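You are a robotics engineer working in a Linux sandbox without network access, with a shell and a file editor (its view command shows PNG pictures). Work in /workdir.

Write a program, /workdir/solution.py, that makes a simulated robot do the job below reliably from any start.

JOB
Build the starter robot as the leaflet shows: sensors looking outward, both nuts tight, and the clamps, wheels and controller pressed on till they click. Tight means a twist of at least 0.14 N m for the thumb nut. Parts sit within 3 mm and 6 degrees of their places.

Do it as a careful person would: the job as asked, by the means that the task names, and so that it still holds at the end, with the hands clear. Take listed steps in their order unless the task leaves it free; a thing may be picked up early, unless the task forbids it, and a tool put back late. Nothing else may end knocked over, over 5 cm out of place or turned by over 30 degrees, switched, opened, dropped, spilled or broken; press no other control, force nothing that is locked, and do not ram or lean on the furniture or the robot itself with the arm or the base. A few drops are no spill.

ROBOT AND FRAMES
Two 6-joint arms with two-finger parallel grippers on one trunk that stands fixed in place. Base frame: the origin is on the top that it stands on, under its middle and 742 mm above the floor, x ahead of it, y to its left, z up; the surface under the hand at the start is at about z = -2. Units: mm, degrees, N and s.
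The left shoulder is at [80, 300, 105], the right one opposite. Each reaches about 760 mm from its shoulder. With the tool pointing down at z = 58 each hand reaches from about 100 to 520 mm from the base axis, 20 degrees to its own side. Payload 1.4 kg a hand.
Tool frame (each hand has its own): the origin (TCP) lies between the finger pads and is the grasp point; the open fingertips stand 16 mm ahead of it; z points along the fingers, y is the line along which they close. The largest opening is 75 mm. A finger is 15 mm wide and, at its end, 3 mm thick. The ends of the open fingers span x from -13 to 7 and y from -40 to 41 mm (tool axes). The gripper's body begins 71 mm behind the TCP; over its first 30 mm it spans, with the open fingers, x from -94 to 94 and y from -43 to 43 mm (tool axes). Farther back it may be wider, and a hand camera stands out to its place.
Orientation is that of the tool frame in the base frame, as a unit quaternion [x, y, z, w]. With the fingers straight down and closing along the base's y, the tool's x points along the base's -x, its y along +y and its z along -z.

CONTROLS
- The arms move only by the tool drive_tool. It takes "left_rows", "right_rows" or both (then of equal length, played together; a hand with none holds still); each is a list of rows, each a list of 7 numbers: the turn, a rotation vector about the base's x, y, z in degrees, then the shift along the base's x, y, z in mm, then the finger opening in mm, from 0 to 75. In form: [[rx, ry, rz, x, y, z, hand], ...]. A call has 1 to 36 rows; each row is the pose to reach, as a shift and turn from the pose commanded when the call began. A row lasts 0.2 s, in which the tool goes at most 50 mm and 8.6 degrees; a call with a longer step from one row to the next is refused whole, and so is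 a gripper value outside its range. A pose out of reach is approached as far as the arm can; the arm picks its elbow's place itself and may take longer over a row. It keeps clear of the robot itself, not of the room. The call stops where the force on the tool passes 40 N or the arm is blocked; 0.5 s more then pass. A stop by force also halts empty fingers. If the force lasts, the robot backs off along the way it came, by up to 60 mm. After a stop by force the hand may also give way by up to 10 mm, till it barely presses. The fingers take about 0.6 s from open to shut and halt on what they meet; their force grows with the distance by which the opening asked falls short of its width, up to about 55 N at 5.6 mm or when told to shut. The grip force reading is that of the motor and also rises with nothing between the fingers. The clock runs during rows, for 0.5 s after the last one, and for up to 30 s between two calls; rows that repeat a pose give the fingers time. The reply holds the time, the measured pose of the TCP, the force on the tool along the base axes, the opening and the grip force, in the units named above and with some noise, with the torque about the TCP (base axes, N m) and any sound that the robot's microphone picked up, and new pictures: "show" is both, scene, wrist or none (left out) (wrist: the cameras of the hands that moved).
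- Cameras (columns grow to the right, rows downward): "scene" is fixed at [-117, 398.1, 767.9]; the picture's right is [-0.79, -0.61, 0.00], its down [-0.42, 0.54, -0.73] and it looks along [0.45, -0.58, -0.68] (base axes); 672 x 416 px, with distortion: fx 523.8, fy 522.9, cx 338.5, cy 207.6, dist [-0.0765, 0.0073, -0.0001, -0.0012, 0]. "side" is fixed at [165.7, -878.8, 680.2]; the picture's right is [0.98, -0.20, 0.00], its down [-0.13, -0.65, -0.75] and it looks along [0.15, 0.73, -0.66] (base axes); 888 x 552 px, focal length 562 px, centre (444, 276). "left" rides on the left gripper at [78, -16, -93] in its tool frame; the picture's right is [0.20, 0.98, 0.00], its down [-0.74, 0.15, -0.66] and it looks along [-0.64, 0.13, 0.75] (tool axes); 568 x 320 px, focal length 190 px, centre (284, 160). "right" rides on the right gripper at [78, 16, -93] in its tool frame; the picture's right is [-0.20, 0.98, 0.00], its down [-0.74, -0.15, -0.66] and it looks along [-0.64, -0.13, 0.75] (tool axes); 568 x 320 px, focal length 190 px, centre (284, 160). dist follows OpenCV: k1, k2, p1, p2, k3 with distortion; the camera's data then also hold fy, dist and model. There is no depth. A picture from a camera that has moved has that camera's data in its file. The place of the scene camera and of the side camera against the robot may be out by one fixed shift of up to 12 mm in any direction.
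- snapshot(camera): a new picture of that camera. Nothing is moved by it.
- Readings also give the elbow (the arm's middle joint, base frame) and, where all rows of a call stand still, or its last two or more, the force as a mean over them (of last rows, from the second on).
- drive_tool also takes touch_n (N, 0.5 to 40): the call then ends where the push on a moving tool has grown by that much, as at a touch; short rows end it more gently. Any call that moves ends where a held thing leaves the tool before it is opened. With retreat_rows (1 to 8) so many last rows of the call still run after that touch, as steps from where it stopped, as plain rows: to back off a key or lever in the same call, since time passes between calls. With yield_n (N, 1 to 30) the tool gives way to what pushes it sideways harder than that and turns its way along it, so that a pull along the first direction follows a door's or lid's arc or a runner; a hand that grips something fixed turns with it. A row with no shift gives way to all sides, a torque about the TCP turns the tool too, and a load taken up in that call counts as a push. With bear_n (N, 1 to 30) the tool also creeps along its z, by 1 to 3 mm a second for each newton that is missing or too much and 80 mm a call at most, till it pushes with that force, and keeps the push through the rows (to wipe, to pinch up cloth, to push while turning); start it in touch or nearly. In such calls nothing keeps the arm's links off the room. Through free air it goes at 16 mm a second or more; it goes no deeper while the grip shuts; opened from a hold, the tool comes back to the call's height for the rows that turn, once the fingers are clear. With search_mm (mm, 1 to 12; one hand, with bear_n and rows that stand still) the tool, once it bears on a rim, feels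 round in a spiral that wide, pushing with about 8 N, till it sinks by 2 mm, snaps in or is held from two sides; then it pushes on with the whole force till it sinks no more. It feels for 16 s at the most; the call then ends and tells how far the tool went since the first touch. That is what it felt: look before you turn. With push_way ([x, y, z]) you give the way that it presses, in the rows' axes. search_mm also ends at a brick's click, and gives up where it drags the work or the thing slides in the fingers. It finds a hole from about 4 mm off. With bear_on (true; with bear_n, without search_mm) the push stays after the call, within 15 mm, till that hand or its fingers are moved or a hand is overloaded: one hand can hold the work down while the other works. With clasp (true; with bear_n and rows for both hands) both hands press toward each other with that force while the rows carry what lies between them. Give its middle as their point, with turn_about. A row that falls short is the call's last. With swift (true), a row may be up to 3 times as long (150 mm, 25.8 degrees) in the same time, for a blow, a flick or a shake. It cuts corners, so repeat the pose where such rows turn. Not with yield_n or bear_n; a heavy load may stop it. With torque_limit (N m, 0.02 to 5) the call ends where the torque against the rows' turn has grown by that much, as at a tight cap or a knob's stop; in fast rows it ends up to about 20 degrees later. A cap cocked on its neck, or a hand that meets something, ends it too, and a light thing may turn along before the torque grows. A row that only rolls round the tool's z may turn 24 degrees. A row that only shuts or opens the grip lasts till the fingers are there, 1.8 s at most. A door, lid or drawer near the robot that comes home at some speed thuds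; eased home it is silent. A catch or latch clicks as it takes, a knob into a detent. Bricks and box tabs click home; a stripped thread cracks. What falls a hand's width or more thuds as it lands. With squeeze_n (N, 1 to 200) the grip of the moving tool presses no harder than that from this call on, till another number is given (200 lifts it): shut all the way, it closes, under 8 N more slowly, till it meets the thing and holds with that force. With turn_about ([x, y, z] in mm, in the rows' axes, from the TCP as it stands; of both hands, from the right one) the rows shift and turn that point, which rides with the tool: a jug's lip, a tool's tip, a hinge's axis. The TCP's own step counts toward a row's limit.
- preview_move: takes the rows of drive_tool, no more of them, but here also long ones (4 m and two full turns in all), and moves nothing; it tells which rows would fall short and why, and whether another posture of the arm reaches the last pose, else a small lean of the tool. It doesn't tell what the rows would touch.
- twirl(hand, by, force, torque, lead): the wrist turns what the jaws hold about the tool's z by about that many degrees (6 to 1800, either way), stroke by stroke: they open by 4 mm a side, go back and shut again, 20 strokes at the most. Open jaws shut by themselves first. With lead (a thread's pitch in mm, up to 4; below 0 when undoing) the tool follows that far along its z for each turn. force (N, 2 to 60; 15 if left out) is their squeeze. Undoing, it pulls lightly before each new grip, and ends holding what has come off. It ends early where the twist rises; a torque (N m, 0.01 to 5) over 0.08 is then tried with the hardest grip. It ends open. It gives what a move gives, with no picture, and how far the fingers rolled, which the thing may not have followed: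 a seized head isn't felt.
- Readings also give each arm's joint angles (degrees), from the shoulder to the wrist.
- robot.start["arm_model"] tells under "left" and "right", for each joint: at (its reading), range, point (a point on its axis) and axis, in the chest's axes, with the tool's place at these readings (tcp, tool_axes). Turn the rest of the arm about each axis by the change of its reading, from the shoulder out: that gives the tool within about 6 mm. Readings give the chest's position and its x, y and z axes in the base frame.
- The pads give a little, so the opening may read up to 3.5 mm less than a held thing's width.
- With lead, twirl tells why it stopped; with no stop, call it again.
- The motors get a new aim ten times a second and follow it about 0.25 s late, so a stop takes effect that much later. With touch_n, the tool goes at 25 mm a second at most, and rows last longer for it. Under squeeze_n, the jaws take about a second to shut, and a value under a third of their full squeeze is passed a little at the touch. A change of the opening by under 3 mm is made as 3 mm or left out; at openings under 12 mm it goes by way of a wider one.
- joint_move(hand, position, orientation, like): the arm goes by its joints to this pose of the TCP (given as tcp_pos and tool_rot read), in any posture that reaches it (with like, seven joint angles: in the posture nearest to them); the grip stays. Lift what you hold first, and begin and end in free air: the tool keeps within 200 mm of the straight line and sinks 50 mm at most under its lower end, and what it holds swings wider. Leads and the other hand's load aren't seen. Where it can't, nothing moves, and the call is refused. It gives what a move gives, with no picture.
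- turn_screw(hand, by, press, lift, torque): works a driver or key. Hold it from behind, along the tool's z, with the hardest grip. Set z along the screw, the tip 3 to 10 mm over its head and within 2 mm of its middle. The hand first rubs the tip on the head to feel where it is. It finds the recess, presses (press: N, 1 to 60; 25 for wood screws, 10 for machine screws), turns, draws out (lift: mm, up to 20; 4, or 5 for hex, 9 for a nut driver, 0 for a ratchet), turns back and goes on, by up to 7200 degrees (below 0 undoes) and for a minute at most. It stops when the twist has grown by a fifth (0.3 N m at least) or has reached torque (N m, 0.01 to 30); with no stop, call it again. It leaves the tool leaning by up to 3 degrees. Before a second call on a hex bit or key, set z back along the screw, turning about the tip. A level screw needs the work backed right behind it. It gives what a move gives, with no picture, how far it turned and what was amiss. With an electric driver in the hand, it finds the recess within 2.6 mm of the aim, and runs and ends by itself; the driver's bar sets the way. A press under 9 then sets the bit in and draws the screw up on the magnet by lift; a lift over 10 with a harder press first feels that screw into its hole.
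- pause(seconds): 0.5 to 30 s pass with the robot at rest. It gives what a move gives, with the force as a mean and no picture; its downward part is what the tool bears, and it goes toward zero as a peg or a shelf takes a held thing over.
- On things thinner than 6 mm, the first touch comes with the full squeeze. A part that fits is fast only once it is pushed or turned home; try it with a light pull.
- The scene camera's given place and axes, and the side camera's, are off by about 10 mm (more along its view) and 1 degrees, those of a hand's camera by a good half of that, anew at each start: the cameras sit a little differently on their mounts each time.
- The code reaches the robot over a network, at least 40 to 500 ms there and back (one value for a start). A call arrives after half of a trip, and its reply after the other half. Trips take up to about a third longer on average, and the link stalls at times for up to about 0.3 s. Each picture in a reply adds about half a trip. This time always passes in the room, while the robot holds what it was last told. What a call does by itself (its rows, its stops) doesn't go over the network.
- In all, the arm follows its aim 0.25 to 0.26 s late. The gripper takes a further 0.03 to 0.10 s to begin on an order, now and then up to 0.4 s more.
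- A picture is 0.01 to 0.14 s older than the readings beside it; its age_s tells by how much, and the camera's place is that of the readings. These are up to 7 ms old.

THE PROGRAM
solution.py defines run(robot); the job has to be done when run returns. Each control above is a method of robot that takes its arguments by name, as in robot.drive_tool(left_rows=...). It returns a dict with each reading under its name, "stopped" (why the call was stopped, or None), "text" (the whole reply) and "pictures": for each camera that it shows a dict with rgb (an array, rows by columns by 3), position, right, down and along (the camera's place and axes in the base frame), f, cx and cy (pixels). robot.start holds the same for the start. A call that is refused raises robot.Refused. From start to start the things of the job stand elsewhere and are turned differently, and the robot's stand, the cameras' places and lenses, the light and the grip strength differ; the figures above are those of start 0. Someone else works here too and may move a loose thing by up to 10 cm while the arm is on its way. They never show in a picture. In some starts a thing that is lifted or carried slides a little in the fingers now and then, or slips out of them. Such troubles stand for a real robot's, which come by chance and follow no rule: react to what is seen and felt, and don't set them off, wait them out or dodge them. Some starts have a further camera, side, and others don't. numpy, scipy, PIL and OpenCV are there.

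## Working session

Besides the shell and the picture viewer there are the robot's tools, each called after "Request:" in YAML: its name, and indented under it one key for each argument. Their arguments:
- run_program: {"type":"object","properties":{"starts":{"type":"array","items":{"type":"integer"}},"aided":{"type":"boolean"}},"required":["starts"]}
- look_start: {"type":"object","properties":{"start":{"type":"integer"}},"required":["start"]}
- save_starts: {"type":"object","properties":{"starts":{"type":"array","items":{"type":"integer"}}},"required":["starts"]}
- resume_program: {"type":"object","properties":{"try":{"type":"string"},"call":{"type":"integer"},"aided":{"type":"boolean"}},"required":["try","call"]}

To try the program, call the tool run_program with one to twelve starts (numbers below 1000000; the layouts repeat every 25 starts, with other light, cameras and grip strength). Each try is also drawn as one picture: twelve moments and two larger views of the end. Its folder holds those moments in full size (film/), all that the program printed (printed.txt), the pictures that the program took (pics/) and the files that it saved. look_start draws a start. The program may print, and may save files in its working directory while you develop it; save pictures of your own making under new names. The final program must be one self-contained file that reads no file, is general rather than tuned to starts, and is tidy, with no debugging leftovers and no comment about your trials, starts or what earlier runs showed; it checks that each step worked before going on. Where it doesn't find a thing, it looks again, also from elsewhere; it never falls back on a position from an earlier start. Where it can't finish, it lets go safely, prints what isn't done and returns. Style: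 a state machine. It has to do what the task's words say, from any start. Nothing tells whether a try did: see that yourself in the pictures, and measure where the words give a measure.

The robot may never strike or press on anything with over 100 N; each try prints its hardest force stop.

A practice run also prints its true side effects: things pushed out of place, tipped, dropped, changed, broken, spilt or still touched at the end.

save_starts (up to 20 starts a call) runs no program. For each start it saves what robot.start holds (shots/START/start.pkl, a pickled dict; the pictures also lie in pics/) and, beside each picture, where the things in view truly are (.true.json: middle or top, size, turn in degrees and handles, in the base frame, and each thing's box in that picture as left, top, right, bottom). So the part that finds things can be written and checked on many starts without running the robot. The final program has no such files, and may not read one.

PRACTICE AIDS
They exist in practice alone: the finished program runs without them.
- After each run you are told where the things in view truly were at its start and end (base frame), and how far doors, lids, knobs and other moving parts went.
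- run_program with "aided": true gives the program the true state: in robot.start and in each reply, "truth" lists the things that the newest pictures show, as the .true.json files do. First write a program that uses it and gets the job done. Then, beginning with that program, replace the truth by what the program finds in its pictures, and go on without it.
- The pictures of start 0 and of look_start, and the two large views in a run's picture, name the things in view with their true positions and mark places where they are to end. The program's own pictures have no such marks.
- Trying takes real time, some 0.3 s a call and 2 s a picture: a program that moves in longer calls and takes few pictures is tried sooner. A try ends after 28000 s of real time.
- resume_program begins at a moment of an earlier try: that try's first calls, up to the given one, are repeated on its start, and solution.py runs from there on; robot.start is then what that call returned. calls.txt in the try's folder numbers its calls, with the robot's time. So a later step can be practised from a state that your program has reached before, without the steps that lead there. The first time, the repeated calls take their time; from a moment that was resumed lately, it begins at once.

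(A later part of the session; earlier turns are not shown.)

```bash
cd /workdir && cat src/f_kit.py
```

```text
# ------------------------------------------------------------------ the kit: how its parts lie, are held and go together

PAD = 10.0


@dataclass(eq=False)
class Pinch:
    """Where the pads take a part: they close along the frame's y from so much room, and their tips keep over the floor."""
    frame: np.ndarray
    width: float
    cost: float = 0.0
    room: float = 14.0
    floor: float = 2.6

    @property
    def gap(self):
        return self.width + self.room


@dataclass(eq=False)
class Grasp:
    """A pinch and the tool's pose for it, in the part's frame."""
    pinch: Pinch
    tool: np.ndarray


@dataclass(eq=False)
class Kind:
    name: str
    count: int
    solid: Solid
    colours: list = field(default_factory=list)
    pinches: list = field(default_factory=list)
    twins: list = field(default_factory=lambda: [SAME])
    falls: list = field(default_factory=list)
    leans: dict = field(default_factory=lambda: {0: 0})
    easy_tilt: float = 20.0

    def __post_init__(self):
        middle = shift(*self.solid.middle)
        self.about_turn, self.overturn = middle @ turn(z=180) @ inv(middle), middle @ turn(x=180) @ inv(middle)
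        self.skeleton = self.solid.skeleton(3 if self.solid.radius < 100 else self.solid.radius / 12)
        self.rests = [SAME] + [shift(*-carry(fall, self.solid.middle)[:2], -carry(fall, self.solid.corners)[:, 2].min()) @ fall
                               for fall in self.falls]
        self.grasps = [Grasp(pinch, pinch.frame @ turn(z=flip) @ turn(y=tilt) @ DOWN @ shift(z=-PAD))
                       for pinch in self.pinches for flip in (0, 180) for tilt in np.arange(-180, 180, 11.25)]

    def stands(self):
        """The rests in which the part may be put down, each with the leans from which it tips back into it."""
        axes = [pinch.frame[:3, 1] for pinch in self.pinches]
        return [(self.rests[index], {tuple(angle * axis) for angle in np.arange(-lean, lean + 1, 11.25) for axis in axes})
                for index, lean in self.leans.items()]

    def turned(self, pose):
        """By how many degrees a pose in the part's frame differs from the nearest of its twins."""
        return np.arccos(np.clip(max(np.trace(pose @ twin) for twin in self.twins) / 2 - 1, -1, 1)) / RAD

    def period(self, rest):
        """The turn on the table after which a part that rests like this looks the same."""
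        return 360 / sum((rest @ twin @ inv(rest))[2, 2] > 0.999 for twin in self.twins)


@dataclass(eq=False)
class Seat:
    """A part's pose on the chassis, and how far out of it, along way, it may land on rims and begins to bind.
    What holds it, the wall that guides it in, the slant of a push on it, and the least and most presses that it gets."""
    kind: Kind
    pose: np.ndarray
    rims: tuple
    snug: float = 0.0
    hold: str = ""
    way: tuple = (0, 0, 1)
    wall: tuple = (0, 0, 0)
    slant: float = 0.0
    presses: tuple = (0, 4)

    @property
    def entry(self):
        return self.rims[0]

    @property
    def foot(self):
        """Where a push on the part passes into the chassis."""
        return np.r_[np.median(carry(self.pose, self.kind.skeleton), 0)[:2], carry(self.pose, self.kind.solid.corners)[:, 2].min() + 4]

    @property
    def push(self):
        """The way to push on the part: toward its wall, and at the chassis' edge inward, so as not to tip that."""
        return np.r_[-self.slant * unit(self.foot[:2]), -1] + 0.1 * np.array(self.wall)

    @property
    def short(self):
        """How far short of its seat the part is brought, if it is made fast in a step of its own."""
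        return self.snug * (self.hold in ("hooks", "shaft", "thread"))


@dataclass(eq=False)
class Thing:
    """A thing rides at offset on a place of the world, or in the tool of the arm that holds it."""
    kind: Kind
    place: np.ndarray
    offset: np.ndarray
    seat: Seat = None
    belief: float = 0.0
    lead: float = 0.0
    home: bool = False
    doubtful: bool = False
    screwed: float = 0.0
    twist: float = 0.0
    tries: int = 0

    @property
    def proud(self):
        """How far it stands out of its seat."""
        return apart(self.seat.pose, self.offset)[3:] @ self.seat.way

    @property
    def sure(self):
        """Whether enough views agree that it is there, and on the way it lies."""
        return self.belief >= 1.5 and self.lead >= 0.2


def spins(axis, count, height=0.0):
    return [shift(z=height) @ turn(**{axis: 360 * index / count}) @ shift(z=-height) for index in range(count)]


ACROSS = turn(z=90)
KINDS = {kind.name: kind for kind in (
    Kind("chassis", 1, CHASSIS, [BLUE], [Pinch(shift(0, POSTS[0][1], PLATE + 23) @ ACROSS, 57, room=18)]),
    Kind("motor", 2, MOTOR, [BRASS, BRONZE], [Pinch(shift(z=15), 16), Pinch(shift(z=17) @ ACROSS, 36.3, 16, floor=11)], spins("x", 4, 8)),
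    Kind("clamp", 2, CLAMP, [ORANGE],
         [Pinch(shift(-4, 0, 6.9) @ turn(y=-90), 23), Pinch(shift(-10.8, 0, 6.9) @ turn(y=-90) @ ACROSS, 13.8)],
         spins("x", 2, 6.9), [turn(y=90), turn(y=-90), turn(x=90)], {0: 11.25, 1: 22.5, 2: 0, 3: 0}),
    Kind("wheel", 2, WHEEL, [BLACK], [Pinch(shift(z=24), 40), Pinch(shift(z=38) @ ACROSS, 12, 30)],
         spins("x", 24, 24), [SAME, turn(y=90), turn(y=-90)], {1: 11.25, 2: 0, 3: 0}),
    Kind("battery", 1, BATTERY, [YELLOW],
         [Pinch(shift(z=13.5), 22), Pinch(shift(z=13.5) @ ACROSS, 44, 10), Pinch(shift(z=6) @ ACROSS, 44, 30)],
         spins("z", 2), [turn(x=90), turn(x=180)], {0: 22.5, 1: 11.25}),
    Kind("sensor", 3, SENSOR, [BLACK, GREEN, RED],
         [Pinch(shift(z=20) @ ACROSS, 18), Pinch(shift(0, -5, 23) @ turn(x=3) @ ACROSS, 18, 20), Pinch(shift(z=29), 8, 24)],
         falls=[turn(x=-90), turn(x=67), turn(y=90), turn(y=-90)], leans={0: 0, 1: 0, 2: 0, 3: 0, 4: 0}),
    Kind("spacer", 4, SPACER, [CREAM], [Pinch(shift(z=21), 12)], spins("z", 24), [turn(x=90)], {0: 11.25, 1: 0}),
    Kind("deck", 1, DECK, [JADE], [Pinch(shift(z=21.5) @ ACROSS, 21), Pinch(shift(z=22), 34.8, 24)], falls=[SAME], leans={1: 0}),
    Kind("nut", 2, NUT, [BRASS], [Pinch(shift(z=12.5), 22), Pinch(shift(z=8), 22, 30)],
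         spins("z", 24), [turn(x=180), turn(y=90)], {0: 11.25, 2: 11.25}),
    Kind("controller", 1, CONTROLLER, [NAVY],
         [Pinch(shift(0, -2, 18.8) @ ACROSS, 14, floor=12.6), Pinch(shift(z=12), 38, 10),
          *[Pinch(shift(7 * side, 0, 12) @ turn(y=-7.5 * side), 38, 14) for side in (-1, 1)]],
         falls=[turn(y=180), turn(y=110), turn(y=-110)], leans={0: 22.5, 2: 11.25, 3: 11.25}),
    Kind("strip", 1, STRIP, [WHITE], twins=spins("z", 2)),
    Kind("wheel stand", 2, WHEEL_STAND), Kind("deck stand", 1, DECK_STAND), Kind("leaflet", 1, LEAFLET))}

SIDES = ((1, SAME), (-1, turn(z=180)))
ON_PLATE = shift(z=PLATE)
SEATS = [
    *[Seat(KINDS["motor"], ON_PLATE @ shift(24 * side, AXLE) @ facing, (9.5, 6.8, 5), 2.8, wall=(-side, 0, 0), presses=(0, 2))
      for side, facing in SIDES],
    *[Seat(KINDS["clamp"], ON_PLATE @ shift(24 * side, AXLE, 9.6) @ turn(y=90) @ shift(z=-6.9), (16, 6.8), 4, "hooks")
      for side, _ in SIDES],
    *[Seat(KINDS["wheel"], ON_PLATE @ shift(53 * side, AXLE, -16) @ facing, (10,), 3, "shaft", (side, 0, 0)) for side, facing in SIDES],
    Seat(KINDS["battery"], ON_PLATE @ shift(0, -17.5, 1.4), (3,)),
    *[Seat(KINDS["sensor"], ON_PLATE @ slot, (7.9,), 5, slant=0.2, presses=(2, 4)) for slot in SLOTS],
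    *[Seat(KINDS["spacer"], ON_PLATE @ shift(x, y), (37, 26) if y > AXLE else (30.7,)) for x, y in POSTS],
    Seat(KINDS["deck"], ON_PLATE @ shift(0, AXLE, 12), (13, 7)),
    *[Seat(KINDS["nut"], ON_PLATE @ shift(x, y, 26), (11.2,), 5.5, "thread") for x, y in POSTS[2:]],
    Seat(KINDS["controller"], ON_PLATE @ shift(0, AXLE + 1.2, 27.8), (6,), 4.5, "click")]
AXLE_ENDS = Kind("axle", 0, MOTOR, pinches=[Pinch(shift(10, 0, 16.2) @ ACROSS, 56, room=8, floor=PLATE + 10.2)])
FINGERTIPS = Kind("top of a part", 0, MOTOR, pinches=[Pinch(shift(z=9), 0, room=0)], twins=spins("z", 12), easy_tilt=2.5)
BRACE = Kind("top of the chassis", 0, MOTOR, twins=spins("z", 18),
             pinches=[Pinch(shift(z=11) @ turn(x=lean), 0, room=0) for lean in (0, 32, 50)])
RAKE = Kind("far side of a part", 0, MOTOR, twins=spins("z", 36), easy_tilt=38,
            pinches=[Pinch(turn(x=lean) @ shift(y=gap / 2), gap, gap / 6, room=0) for gap in (0, 72) for lean in (16, 30, 44, 56, 66, 76)])
ON_THREAD = Grasp(Pinch(SAME, 22, room=11), shift(z=14 + PAD) @ DOWN @ shift(1.3))
BRACE_SPOTS = [shift(side * x, y, PLATE) for side in (-1, 1) for x, y in ((33, -17), (37, -10))]
```

```bash
cd /workdir && cat src/j_plans.py
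```

```text
# ------------------------------------------------------------------ choosing arms, grasps and places

LOOSE, HOVER = 3.0, 50.0
RELAY_COST = 12.0
WRIST = (-44, 0, -240, 1)
FLANK = [(30, -60), (46, -44), (59, 8), (59, 48), (46, 60)]
OUTLINE = [*[(x, y, 0) for x, y in FLANK], (0, 60, 0), *[(-x, y, 0) for x, y in FLANK[::-1]]]
FOOTPRINT = np.vstack([np.linspace(a, b, 9) for a, b in itertools.pairwise(OUTLINE + OUTLINE[:1])])
ELBOW_ROOM = np.vstack([FOOTPRINT[::5], [(x, y, 0) for x in (-80, 80) for y in (5, 28, 50)]])
HULL_CORNERS = HAND_HULL.corners[ConvexHull(HAND_HULL.corners).vertices]


@dataclass(eq=False)
class Stance:
    """How an arm holds a part at a station: the grasp, the twin of the part that it is taken on, and the fingers' opening."""
    station: "Station"
    arm: Arm
    grasp: Grasp
    twin: np.ndarray
    gap: float
    cost: float = 0.0

    @property
    def tool(self):
        return self.station.pose @ self.twin @ self.grasp.tool


class Station:
    """A pose of a part and the ways in which the arms can hold it there; their room is checked when they are asked for."""

    def __init__(self, room, kind, pose, obstacles, cost=0.0, seat=None, rest=None, lies=None):
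        self.room, self.kind, self.pose, self.obstacles, self.checked = room, kind, pose, obstacles, {}
        self.seat, self.rest, self.lies = seat, rest, lies
        self.tools = (pose @ np.array(kind.twins))[None] @ np.array([grasp.tool for grasp in kind.grasps])[:, None]
        self.hovers, self.way_in = self.tools @ shift(z=-HOVER), shift(z=12)
        lean = np.arccos(np.clip(-self.tools[..., 2, 2], -1, 1)) / RAD
        cost = cost + (lean / (11 if seat else kind.easy_tilt)) ** 2 + np.array([grasp.pinch.cost / 2 for grasp in kind.grasps])[:, None]
        cost = cost + room.dice.uniform(0, 4 * room.setbacks, cost.shape)
        if seat:
            chassis = pose @ inv(seat.pose)
            self.hovers = shift(*chassis[:3, :3] @ seat.way * (seat.entry + 3) + (0, 0, 25)) @ self.tools
            self.tools = shift(*chassis[:3, :3] @ seat.way * seat.short) @ self.tools
            self.way_in = shift(*chassis[:3, :3] @ seat.way * (seat.entry + 7 - seat.short))
            flat_view = np.maximum(0.72 - self.tools[..., 2, :3] @ (0.6, 0, -0.8), 0) * seat.way[2]
            cost = cost + 1 - self.tools[..., :2, 0] @ unit(chassis[:2, 3] - pose[:2, 3]) + (flat_view / 0.05) ** 2
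        height = (self.tools[..., 2, :3] @ HULL_CORNERS.T).min(-1) + self.tools[..., 2, 3] - room.world.table
        possible, self.costs = (lean < (3 if seat and seat.hold == "thread" else 42 + kind.easy_tilt)) & (height > 2), []
        for arm in room.arms:
            postures = [inverse(arm.hand, tools) - room.world.state[FIRST[arm.hand] + OFFSETS] for tools in (self.tools, self.hovers)]
            spare = np.minimum(*map(joint_room, postures))
            cramped = np.maximum(16 - spare, 0) ** 2 / 40 + np.maximum(postures[0][..., 2] - 134, 0) ** 2 / 5
            near, wrist = (length(point[..., :2] - BASE[room.other(arm).hand][:2]) for point in (pose[:, 3], self.hovers @ WRIST))
            crowded = np.maximum(320 - near, 0) / 6 + np.maximum(220 - wrist, 0) / 2
            self.costs.append(np.where(possible & (spare > 4) & (wrist > 130), cost + cramped + crowded, np.inf))
        self.bounds = np.min(self.costs, axis=2)

    def surcharge(self, costs):
        """Adds to what each arm's stances cost."""
        self.costs = [old + new for old, new in zip(self.costs, costs)]
        self.bounds = np.min(self.costs, axis=2)

    def best(self, side, index):
        """The cheapest stance with room for this arm and grasp, or None."""
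        if (side, index) not in self.checked:
            arm, grasp, costs = self.room.arms[side], self.kind.grasps[index], self.costs[side][index]
            pinch, best = grasp.pinch, None
            rooms = {LOOSE: 0} if self.seat else {pinch.room: 0, pinch.room / 2: pinch.room / 2}
            for twin, (room, extra) in itertools.product(np.argsort(costs), rooms.items()):
                if costs[twin] + extra >= (best.cost if best else np.inf):
                    continue
                tool, hover = self.room.over_floor(self.tools[index, twin], pinch), self.hovers[index, twin]
                raised = tool[2, 3] - self.tools[index, twin, 2, 3]
                spare = AMPLE if raised < 7 else -1
                for pose in (tool, between(tool, hover, 0.3), hover, self.way_in @ tool):
                    spare = min(spare, self.room.clearance(arm, pose, pinch.width + room, self.obstacles)) if spare > -1 else spare
                cost = costs[twin] + extra + 6 * max(1.5 - spare, 0) + 20 * (raised > 5)
                if spare > (-0.5 if self.seat else 0.5) and cost < (best.cost if best else np.inf):
                    best = Stance(self, arm, grasp, self.kind.twins[twin], pinch.width + room, cost)
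            self.checked[side, index] = best
            self.bounds[side, index] = best.cost if best else np.inf
        return self.checked[side, index]


class InHand:
    """Stands for the station of a part that an arm holds already."""

    def __init__(self, arm):
        self.bounds = np.full((len(HANDS), len(arm.held.kind.grasps)), np.inf)
        misses = [length(to_step(arm.held.offset @ grasp.tool)) for grasp in arm.held.kind.grasps]
        key = HANDS.index(arm.hand), np.argmin(misses)
        self.bounds[key], self.checked = 0, {key: Stance(self, arm, arm.grasp, SAME, 0)}

    def best(self, side, index):
        return self.checked[side, index]


def carry_costs(heres, theres):
    """The least that it can cost to carry a part from each of some stations to each of others."""
    bounds = np.array([there.bounds for there in theres]).reshape(len(theres), -1)
    return np.array([(here.bounds.ravel() + bounds).min(1) for here in heres])


def settle(here, there):
    """The two stances that seem cheapest for a carry, or None if they had yet to be checked."""
    key = np.unravel_index((here.bounds + there.bounds).argmin(), here.bounds.shape)
    if key in here.checked and key in there.checked:
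        return here.best(*key), there.best(*key)
    if here.best(*key):
        there.best(*key)
    return None


def first_carry(starts, goals, relays=(), stops=0):
    """The cost and the first two stances of the cheapest way from a start to a goal with so many stops at relays."""
    legs = list(zip([starts] + [[take for _, take in relays]] * stops, [[put for put, _ in relays]] * stops + [goals]))
    while starts and goals and (relays or not stops):
        totals, sources = np.zeros(len(starts)), []
        for heres, theres in legs:
            costs = totals[:, None] + carry_costs(heres, theres)
            totals = costs.min(0)
            sources.append(costs.argmin(0))
        if np.isinf(totals.min()):
            break
        index, carries = totals.argmin(), []
        for (heres, theres), source in zip(legs[::-1], sources[::-1]):
            carries.append(settle(heres[source[index]], theres[index]))
            index = source[index]
        if all(carries):
            return totals.min(), carries[-1]
    return np.inf, None


def best_stance(stations):
    """The cheapest stance at any of these stations, or None."""
    while np.isfinite((station := min(stations, key=lambda station: station.bounds.min())).bounds.min()):
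        if stances := settle(station, station):
            return stances[0]
    return None


def near_side(points):
    """The pinches on the near side of a part with these points, in a frame at its top whose x leads away from the arm."""
    def width(depth):
        return np.ptp(np.r_[0, points[points[:, 0] < depth, 1]])

    pinches = [Pinch(shift(-short, 0, -drop) @ turn(y=-lean), min(2 * np.abs(points[:, 1]).max(), 60),
                     3 * short - 3 * drop + 25 * (width(12 - short) - width(5.5 - short)))
               for short, drop, lean in itertools.product((0, 3, 6, 9, 13), (2, 6), (0, 3, 5, 6.5, 8))]
    return Kind("near side of a part", 0, MOTOR, pinches=pinches)


def awkwardness(chassis):
    """How badly the chassis stands for one hand to work on its rear while the other holds its front."""
    rear, front, costs = carry(chassis, (0, 45, 0))[:2], carry(chassis, (0, -17, 0))[:2], []
    for worker, helper in itertools.permutations(BASE[hand][:2] for hand in HANDS):
        strains = np.maximum(np.abs([length(rear - worker) - 320, length(front - helper) - 440]) - (60, 90), 0) / 25
        facing = np.arccos(np.clip(unit(front - rear) @ unit(unit(helper - front) + unit(rear - worker)), -1, 1)) / RAD
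        costs.append(strains @ strains + (facing / 20) ** 2)
    return min(costs)


class Planner(Surveyor):
    @property
    def chassis(self):
        return self.all_of(KINDS["chassis"])[0]

    def over_floor(self, tool, pinch):
        """The tool's pose, raised as far as its fingertips need to clear the floor of the pinch."""
        lowest = carry(tool, finger_shape(round(pinch.gap))[0].corners)[:, 2].min()
        return shift(z=max(self.world.table + pinch.floor - lowest, 0)) @ tool

    def room_at(self, points, *ignored):
        """How far each of these points on the table is from the nearest thing."""
        outlines = [carry(pose, kind.skeleton) for kind, pose in self.obstacles(*ignored)]
        outlines += [FOOTED.skeleton(15), CELLS[self.unexplained() > 0.25]]
        behind = carry(inv(self.pose(self.leaflet)), points)[:, 1] > -30
        return KDTree(np.vstack(outlines)[:, :2]).query(points[:, :2])[0] * (self.kit_area(points) > 0.4) * ~behind

    def free_spots(self, kind, *ignored):
        """Roomy places that were seen to be bare and that one arm or both reach well, each with a cost."""
        room = self.room_at(CELLS, *ignored) - kind.solid.radius
        strain = [(np.maximum(np.abs(length(CELLS[:, :2] - BASE[hand][:2]) - 330) - 70, 0) / 50) ** 2 for hand in HANDS]
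        cost = np.where(room > 18, (np.maximum(70 - room, 0) / 25) ** 2 + 30 * np.maximum(0.8 - self.shown, 0), np.inf)
        cost += length(CELLS - self.middle(self.chassis)) / 150
        spots = {}
        for wanted in (*strain, sum(strain)):
            total = cost + wanted
            for _ in range(3):
                spots[total.argmin()] = cost[total.argmin()]
                total = np.where(length(CELLS - CELLS[total.argmin()]) < 60, np.inf, total)
        return [(CELLS[index], cost) for index, cost in spots.items()]

    def relays(self, kind, *ignored):
        """Pairs of stations at which a part can be put down, if need be leaning so that it tips upright, and taken again."""
        obstacles, pairs = self.obstacles(*ignored), []
        for ((x, y, _), cost), (rest, leans) in itertools.product(self.free_spots(kind, *ignored), kind.stands()):
            for yaw in np.arange(0, kind.period(rest), 45):
                lies = shift(x, y, self.world.table) @ turn(z=yaw) @ rest
                take = Station(self, kind, lies, obstacles)
                for lean in leans:
                    pose = lies @ turn(*lean)
                    pose = shift(z=self.world.table - carry(pose, kind.solid.corners)[:, 2].min()) @ pose
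                    put = Station(self, kind, pose, obstacles, RELAY_COST + cost + (length(lean) / 9) ** 2, rest=rest, lies=lies)
                    pairs.append((put, take))
        return pairs

    def seat_stations(self, seats):
        """The stations of those seats to which nothing on the table bars the way."""
        chassis, others = self.pose(self.chassis), self.obstacles(self.chassis, *self.fitted)

        def free(seat):
            poses = [chassis @ shift(*np.multiply(seat.way, height)) @ seat.pose for height in (2, seat.entry, seat.entry + 9)]
            return all(gap_between((seat.kind.solid, seat.kind.skeleton), (kind.solid, kind.skeleton), inv(pose) @ other) > 4
                       for pose in poses for kind, other in others)

        return [Station(self, seat.kind, chassis @ seat.pose, self.obstacles(), seat=seat) for seat in seats if free(seat)]

    def plan_slide(self, hindrance):
        """The stances at both ends of a slide that brings the chassis to a handier pose, where hindrance is low."""
        handle = next((thing for thing in self.fitted if thing.kind is KINDS["deck"]), self.chassis)
        built, start = [self.chassis, *self.fitted], self.pose(self.chassis)
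        offset, steps = inv(start) @ self.pose(handle), np.arange(-150, 151, 15)
        moves = [(shift(x, y) @ start @ turn(z=yaw), np.hypot(x, y) / 60 + abs(yaw) / 90)
                 for x in steps for y in steps for yaw in range(-105, 106, 15) if np.hypot(x, y) + abs(yaw) >= 30]
        rooms = self.room_at(np.vstack([carry(pose, ELBOW_ROOM) for pose, _ in moves]), *built).reshape(len(moves), -1).min(1)
        costs = [cost + awkwardness(pose) + max(25 - room, 0) ** 2 / 30 for (pose, cost), room in zip(moves, rooms)]
        moves = [(costs[index], moves[index][0]) for index in np.argsort(costs)]
        moves = moves[:200] + moves[200:3000:6]
        swept = [carry(between(start, pose, share), FOOTPRINT) for _, pose in moves for share in np.linspace(0, 1, 9)]
        rooms = self.room_at(np.reshape(swept, (-1, 3)), *built).reshape(-1, 9, len(FOOTPRINT)).min(2)
        tight = np.maximum(np.minimum(rooms[:, 0], 16) - rooms.min(1), 0) ** 2 / 12 + 4 * (rooms[:, 1:] < 4).sum(1) ** 2
        obstacles = self.obstacles(*built)
        goals = [Station(self, handle.kind, moves[index][1] @ offset, obstacles, moves[index][0] + tight[index])
                 for index in np.argsort([cost for cost, _ in moves] + tight)[:200]]
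        here = Station(self, handle.kind, start @ offset, self.obstacles(handle))
        here.surcharge([np.inf if arm.held else 0 for arm in self.arms])
        least, stances = np.inf, None
        for _ in range(16):
            cost, ends = first_carry([here], goals)
            if cost >= least:
                break
            goal = ends[1].station.pose
            least, stances = min((least, stances), (cost + hindrance(goal @ inv(offset)), ends), key=lambda way: way[0])
            goals = [other for other in goals if length(apart(goal, other.pose) * (3, 3, 3, 1, 1, 1)) > 40]
        if not stances:
            raise Trouble("the chassis cannot be brought to a handier place")
        log("slide", stances[0].arm.hand, apart(start, stances[1].station.pose @ inv(offset)), round(awkwardness(start)), round(awkwardness(stances[1].station.pose @ inv(offset))), round(stances[1].cost), round(least))
        return stances

    def stance_at(self, kind, pose, *ignored):
        """The best stance for taking hold of a part at this pose."""
        if stance := best_stance([Station(self, kind, pose, self.obstacles(*ignored))]):
            return stance
        raise Awkward(f"no hand gets at the {kind.name}")

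    def drag_cost(self, thing, step):
        """How far from the arms and how near to tall things a part gets by this step, and how close it passes others."""
        points, over = carry(self.pose(thing), thing.kind.skeleton), self.middle(thing)[None] + step + (0, 0, 100)
        tall = min(FIXTURES.distance(over, 150), LEAFLET.distance(carry(inv(self.pose(self.leaflet)), over), 150))
        rooms = self.room_at(np.vstack(np.linspace(points, points + step, 6)), thing).reshape(6, -1).min(1)
        far = np.maximum(length(over - list(BASE.values())).min() - np.array([500, 650]), 0).sum()
        return far - tall - min(rooms[-1], 25) + 3 * np.maximum(6 - rooms, 0).sum()

    def tip_pinch(self, thing, obstacles):
        """The stance in which the very fingertips pinch the near side of a part, or None."""
        points, stations = carry(self.pose(thing), thing.kind.skeleton), []
        for hand, slant in itertools.product(HANDS, (0, -12, 12, -25, 25)):
            x, y, _ = self.middle(thing) - BASE[hand]
            top = shift(*self.middle(thing)[:2], points[:, 2].max()) @ turn(z=np.arctan2(y, x) / RAD + slant)
            stations.append(Station(self, near_side(carry(inv(top), points)), top, obstacles))
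        return best_stance(stations)

    def tip_behind(self, thing, step, obstacles):
        """The stance in which a fingertip stands behind a part so as to push it along this step, or None."""
        points, middle = carry(self.pose(thing), thing.kind.skeleton), self.middle(thing)
        rim = middle * (1, 1, 0) + unit(step) * ((points - middle) @ unit(step)).min()
        spots = (10, self.world.table + 6, 0), (8, points[:, 2].max() - 1, 6)
        return best_stance([Station(self, RAKE, shift(*rim - behind * unit(step)) @ shift(z=height),
                                    [*obstacles, (thing.kind, shift(z=-overlap) @ self.pose(thing))], overlap)
                            for behind, height, overlap in spots])

    def bold_obstacles(self, thing, boldness):
        """The things round a part, with the margin kept from the leaflet cut by so many mm, and that from the others by less."""
        aside = shift(-boldness * np.sign(carry(inv(self.pose(self.leaflet)), self.middle(thing))[0]), boldness)
        return [(kind, pose @ aside if kind.solid is LEAFLET else shift(z=-boldness / 3) @ pose) for kind, pose in self.obstacles(thing)]

    def plan_drag(self, thing, obstacles):
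        """A stance in which to draw or rake a part that no hand can take, and the step, or None."""
        pinch = self.drags % 4 and self.tip_pinch(thing, obstacles)
        steps = [carry(turn(z=angle), (reach, 0, 0)) for angle in range(0, 360, 20) for reach in ((22, 42, 85) if pinch else (45,))]
        for step in sorted(steps, key=lambda step: self.drag_cost(thing, step))[:len(steps) // 3]:
            stance = pinch or self.tip_behind(thing, step, obstacles)
            for share in (1, 0.6) * bool(stance):
                arm, end = stance.arm, shift(*share * step) @ self.over_floor(stance.tool, stance.grasp.pinch)
                if joint_room(arm.joints_for(end)) > 3 and self.clearance(arm, end, stance.gap, obstacles) > -1:
                    return stance, share * step
        return None

    def plan_rest(self, arm):
        """The stance in which to put down what an arm holds."""
        stances = first_carry([InHand(arm)], [put for put, _ in self.relays(arm.held.kind)])[1]
        if not stances:
            raise Trouble(f"there is no place to put the {arm.held.kind.name}")
        return stances[1]

    def plan(self, seats):
        """The part to take next for one of these seats, and the stances to take it and to put it."""
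        kind = seats[0].kind
        starts = ({InHand(arm): arm.held for arm in self.arms if arm.held} or
                  {Station(self, kind, self.pose(thing), self.obstacles(thing), 5 * (not thing.sure)): thing
                   for thing in self.all_of(kind) if self.loose(thing)})
        goals, relays = self.seat_stations(seats), None
        if not first_carry(goals, goals)[1]:
            raise Awkward(f"no hand gets at the place of the {kind.name}")
        cost, stances = first_carry(list(starts), goals)
        for stops in (1, 2, 3):
            if cost > (RELAY_COST + 8) * stops ** 2:
                relays = relays or self.relays(kind)
                cost, stances = min((cost, stances), first_carry(list(starts), goals, relays, stops), key=lambda way: way[0])
        if not stances:
            thing = max(starts.values(), key=lambda thing: thing.belief)
            raise Trouble(f"the {kind.name} cannot be brought to its place") if self.holder(thing) else Unhandy(thing)
        log("plan", kind.name, round(cost), stances[0].arm.hand, self.middle(starts[stances[0].station])[:2], stances[1].station.pose[:2, 3], tilts(stances))
        return starts[stances[0].station], *stances
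```

```bash
cd /workdir && cat src/m_builder.py && cat off.py
```

```text
# ------------------------------------------------------------------ the state machine

PARTS = [kind for kind in KINDS.values() if kind.pinches]
PATIENCE, MOST_DRAGS = 8, 10
MISHAPS = (Trouble, ArithmeticError, LookupError, ValueError)


class Builder(Fastener):
    """Each state is a method that does one step and gives the next state."""

    def __init__(self, robot):
        super().__init__(robot)
        self.part = self.taking = self.putting = self.trouble = None

    def build(self, state):
        while state:
            try:
                state = state()
            except MISHAPS as trouble:
                log("TROUBLE", repr(trouble), where(trouble))
                self.trouble = trouble
                if isinstance(trouble, Awkward) and self.slides < 3:
                    state = self.shift_chassis
                elif isinstance(trouble, Unhandy) and self.drags < MOST_DRAGS:
                    state = self.draw_near
                else:
                    self.setbacks += 1
                    state = self.recover if self.setbacks < PATIENCE else self.finish

    def open_seats(self):
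        """The empty seats of the leaflet's first step that is not done."""
        empty = [seat for seat in SEATS if not any(thing.seat is seat for thing in self.fitted)]
        return [seat for seat in empty if seat.kind is empty[0].kind]

    def orient(self):
        self.locate_leaflet()
        for arm in self.arms:
            with contextlib.suppress(Trouble):
                self.leave_leaflet(arm)
        self.survey(PARTS, 36)
        self.refine_leaflet(0)
        return self.choose

    def choose(self):
        log("", save(self))
        seats = self.open_seats()
        if any(thing not in self.things for thing in self.fitted) or not self.all_of(KINDS["chassis"]):
            return self.seek_chassis
        if not all(thing.home for thing in self.fitted):
            return self.fasten
        if not seats:
            return self.finish
        if all(thing.seat for thing in self.all_of(seats[0].kind)):
            return self.seek_part
        if self.setbacks in (2, 4, 6) and self.trouble or any(arm.held and arm.held.kind is not seats[0].kind for arm in self.arms):
            return self.put_aside
        self.part, self.taking, self.putting = self.plan(seats)
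        return self.deliver if self.holder(self.part) else self.take

    def seek_chassis(self):
        self.survey([KINDS["chassis"]], 25)
        if self.lacking([KINDS["chassis"]]):
            raise Trouble("the chassis was not found")
        for thing in self.fitted:
            thing.place = self.chassis.place
        self.things += self.fitted
        return self.choose

    def seek_part(self):
        kind = self.open_seats()[0].kind
        for looks in (6, 25):
            self.survey([kind], looks, lambda: self.at_hand(kind))
            if not self.at_hand(kind):
                self.unseen = np.maximum(self.unseen, 0.15)
            self.upset |= set(self.lacking([kind]))
        if all(thing.seat for thing in self.all_of(kind)):
            raise Trouble(f"no {kind.name} was found")
        return self.choose

    def take(self):
        self.pick(self.part, self.taking)
        return self.deliver

    def deliver(self):
        if self.putting.station.seat:
            self.fit(self.part, self.putting)
            return self.tick_off if self.part.home else self.choose
        self.set_down(self.part, self.putting)
        self.stops += 1
        if self.stops > 4:
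            raise Trouble(f"the {self.part.kind.name} does not come to lie right")
        return self.choose

    def tick_off(self):
        """A part is home, so the next one gets the full patience."""
        self.setbacks = self.slides = self.drags = self.stops = 0
        self.used.clear()
        for arm in self.arms:
            arm.bumps = arm.bumps[-2:]
        return self.choose

    def put_aside(self):
        """Empties the hands, so that a part can be taken afresh."""
        self.trouble = None
        for arm in self.arms:
            if arm.held:
                self.set_down(arm.held, self.plan_rest(arm))
        return self.choose

    def shift_chassis(self):
        self.slides += 1
        self.lift_hands()
        self.slide(*self.plan_slide(self.turning_cost))
        return self.choose

    def draw_near(self):
        """Draws a part that no hand can take to a better place, or first takes away a part that lies next to it."""
        thing, self.drags = self.trouble.thing, self.drags + 1
        self.survey([thing.kind], 4, lambda: thing.sure or thing not in self.things)
        if thing not in self.things:
            return self.choose
        gaps = {other: length(self.middle(other) - self.middle(thing))
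                for other in self.things if self.loose(other) and other.kind in PARTS[1:]}
        neighbours = [other for other in sorted(gaps, key=gaps.get) if 0 < gaps[other] < 160]
        for boldness in (0, 12, 18, 24, 30):
            if way := self.plan_drag(thing, self.bold_obstacles(thing, boldness)):
                log("drag", thing.kind.name, self.middle(thing), boldness, way[0].gap, way[0].tool[:3, 2], round(way[0].station.pose[2, 3] - self.world.table))
                (self.rake if way[0].station.kind is RAKE else self.drag)(thing, *way)
                return self.choose
            for other in neighbours:
                if stance := best_stance([Station(self, other.kind, self.pose(other), self.bold_obstacles(other, boldness / 2))]):
                    log("clear", other.kind.name)
                    self.pick(other, stance)
                    return self.put_aside
        if self.setbacks % 2 and length(self.middle(self.chassis) - self.middle(thing)) < 130:
            raise Awkward(f"the {thing.kind.name} lies too close to the chassis")
        self.forget(thing)
        raise Trouble(f"the {thing.kind.name} is out of reach")

    def fasten(self):
        part = self.part = next(thing for thing in self.fitted if not thing.home)
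        if part.tries > (1 if part.proud > part.seat.snug + 1.5 else 3 if part.seat.hold else 2):
            return self.take_out
        ways = {MOTOR: self.press_on, CLAMP: self.press_on, WHEEL: self.squeeze_on, NUT: self.screw_down, CONTROLLER: self.press_on}
        ways.get(part.kind.solid, self.press_again)(part)
        if not part.home:
            raise Trouble(f"the {part.kind.name} is not fast")
        return self.tick_off

    def take_out(self):
        """Takes a part that has missed its seat off the chassis again."""
        part, stance = self.part, self.stance_at(self.part.kind, self.pose(self.part), self.part)
        self.fitted.remove(part)
        part.seat, part.place = None, self.world.new_place()
        self.world.put(part.place, self.pose(self.chassis), 2)
        self.pick(part, stance)
        return self.choose

    def recover(self):
        """Forgets what was lost and takes the hands up out of the work."""
        if isinstance(self.trouble, Lost):
            thing, arm = self.trouble.thing, self.holder(self.trouble.thing)
            if not arm or arm.gap < 6:
                self.forget(thing)
            if arm and arm.gap < 6:
                arm.held, self.drops = None, self.drops + 1
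                self.setbacks = min(self.setbacks, max(self.drops - 4, 0))
                self.upset.add(thing.kind)
            if thing.seat:
                self.fitted.remove(thing)
                self.upset.add(thing.kind)
        self.lift_hands()
        return self.choose

    def lift_hands(self):
        for arm in sorted(self.arms, key=lambda arm: arm.busy):
            if arm.tool[2, 3] < self.world.table + 85:
                arm.command, arm.busy = None, False
                arm.move(shift(z=10) @ arm.tool @ shift(z=arm.tool[2, 3] - self.world.table - 85), 8)

    def finish(self):
        """Puts down what is held, takes the hands clear of the work and tells what isn't done."""
        trouble = self.trouble
        last_steps = [functools.partial(step, arm) for step in (self.let_go, self.stand_back) for arm in self.arms]
        for step in (self.lift_hands, self.put_aside, *last_steps):
            with contextlib.suppress(*MISHAPS):
                step()
        left = [seat.kind.name for seat in SEATS if not any(thing.seat is seat and thing.home for thing in self.fitted)]
        print(f"Stopped because {trouble}. Not done: {', '.join(left)}." if left else "The starter robot is built.")
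        for thing in self.fitted:
            if thing.doubtful:
                print(f"A {thing.kind.name} would go no deeper and may stand proud of its seat.")

    def let_go(self, arm):
        """Lowers what an arm still holds till it touches something, and leaves it there."""
        if arm.held:
            arm.move(shift(z=-self.height(arm.held)) @ arm.tool, 4, touch_n=5)
            self.release(arm, arm.gap + 1)
            self.withdraw(arm)

    def stand_back(self, arm):
        self.make_way(arm, self.middle(self.chassis)[None] + [(0, 0, 0), (0, 0, 100)])


def run(robot):
    builder = Builder(robot)
    builder.build(builder.orient)
# offline restore: from off import *; w,L=at('039_start12',33)
from t_sv import *
import t_sv
def at(run,n=None):
    d,L=newlog(run); t_sv.REC=Rec(Fake(full(d,L,0))); w=Builder(t_sv.REC)
    ns=sorted(int(re.findall(r'_(\d+).pkl',f)[0]) for f in glob.glob(d+'/state_*.pkl')); n=max(k for k in ns if n is None or k<=n)
    w.take_in(L[n][2]); restore(w,pickle.load(open(f'{d}/state_{n}.pkl','rb'))); return w,L
def show(w):
    print('; '.join(f"{t.kind.name} {w.middle(t)[:2].round().astype(int).tolist()} {yaw_of(w.pose(t)):.0f}{'' if t.sure or not w.loose(t) else '?'}{'' if t.offset is SAME else '*'}" for t in w.things if not t.seat))
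import tl,time
tl.log=lambda *a:print(*a); tl.tilts=tilts
def why(w,arm,T,gap=14,obs=None,load=None):
    b=w.clearance(arm,T,gap,[],load); return round(float(b),1),[(ob[0].name,round(float(v),1)) for ob in (w.obstacles() if obs is None else obs) if (v:=w.clearance(arm,T,gap,[ob],load))<min(b,3)]
def whys(w,s,k=6):
    for side in (0,1):
      c=s.costs[side]
      for j in np.argsort(c.ravel())[:k]:
        i,tw=np.unravel_index(j,c.shape); p=s.kind.grasps[i].pinch; tool=w.over_floor(s.tools[i,tw],p)
        if np.isfinite(c[i,tw]): print(side,round(c[i,tw],1),p.width,tool[:3,2],round(tool[2,3]-s.tools[i,tw,2,3],1),[why(w,w.arms[side],T,p.width+3 if s.seat else p.gap,s.obstacles) for T in (tool,s.hovers[i,tw])])
```

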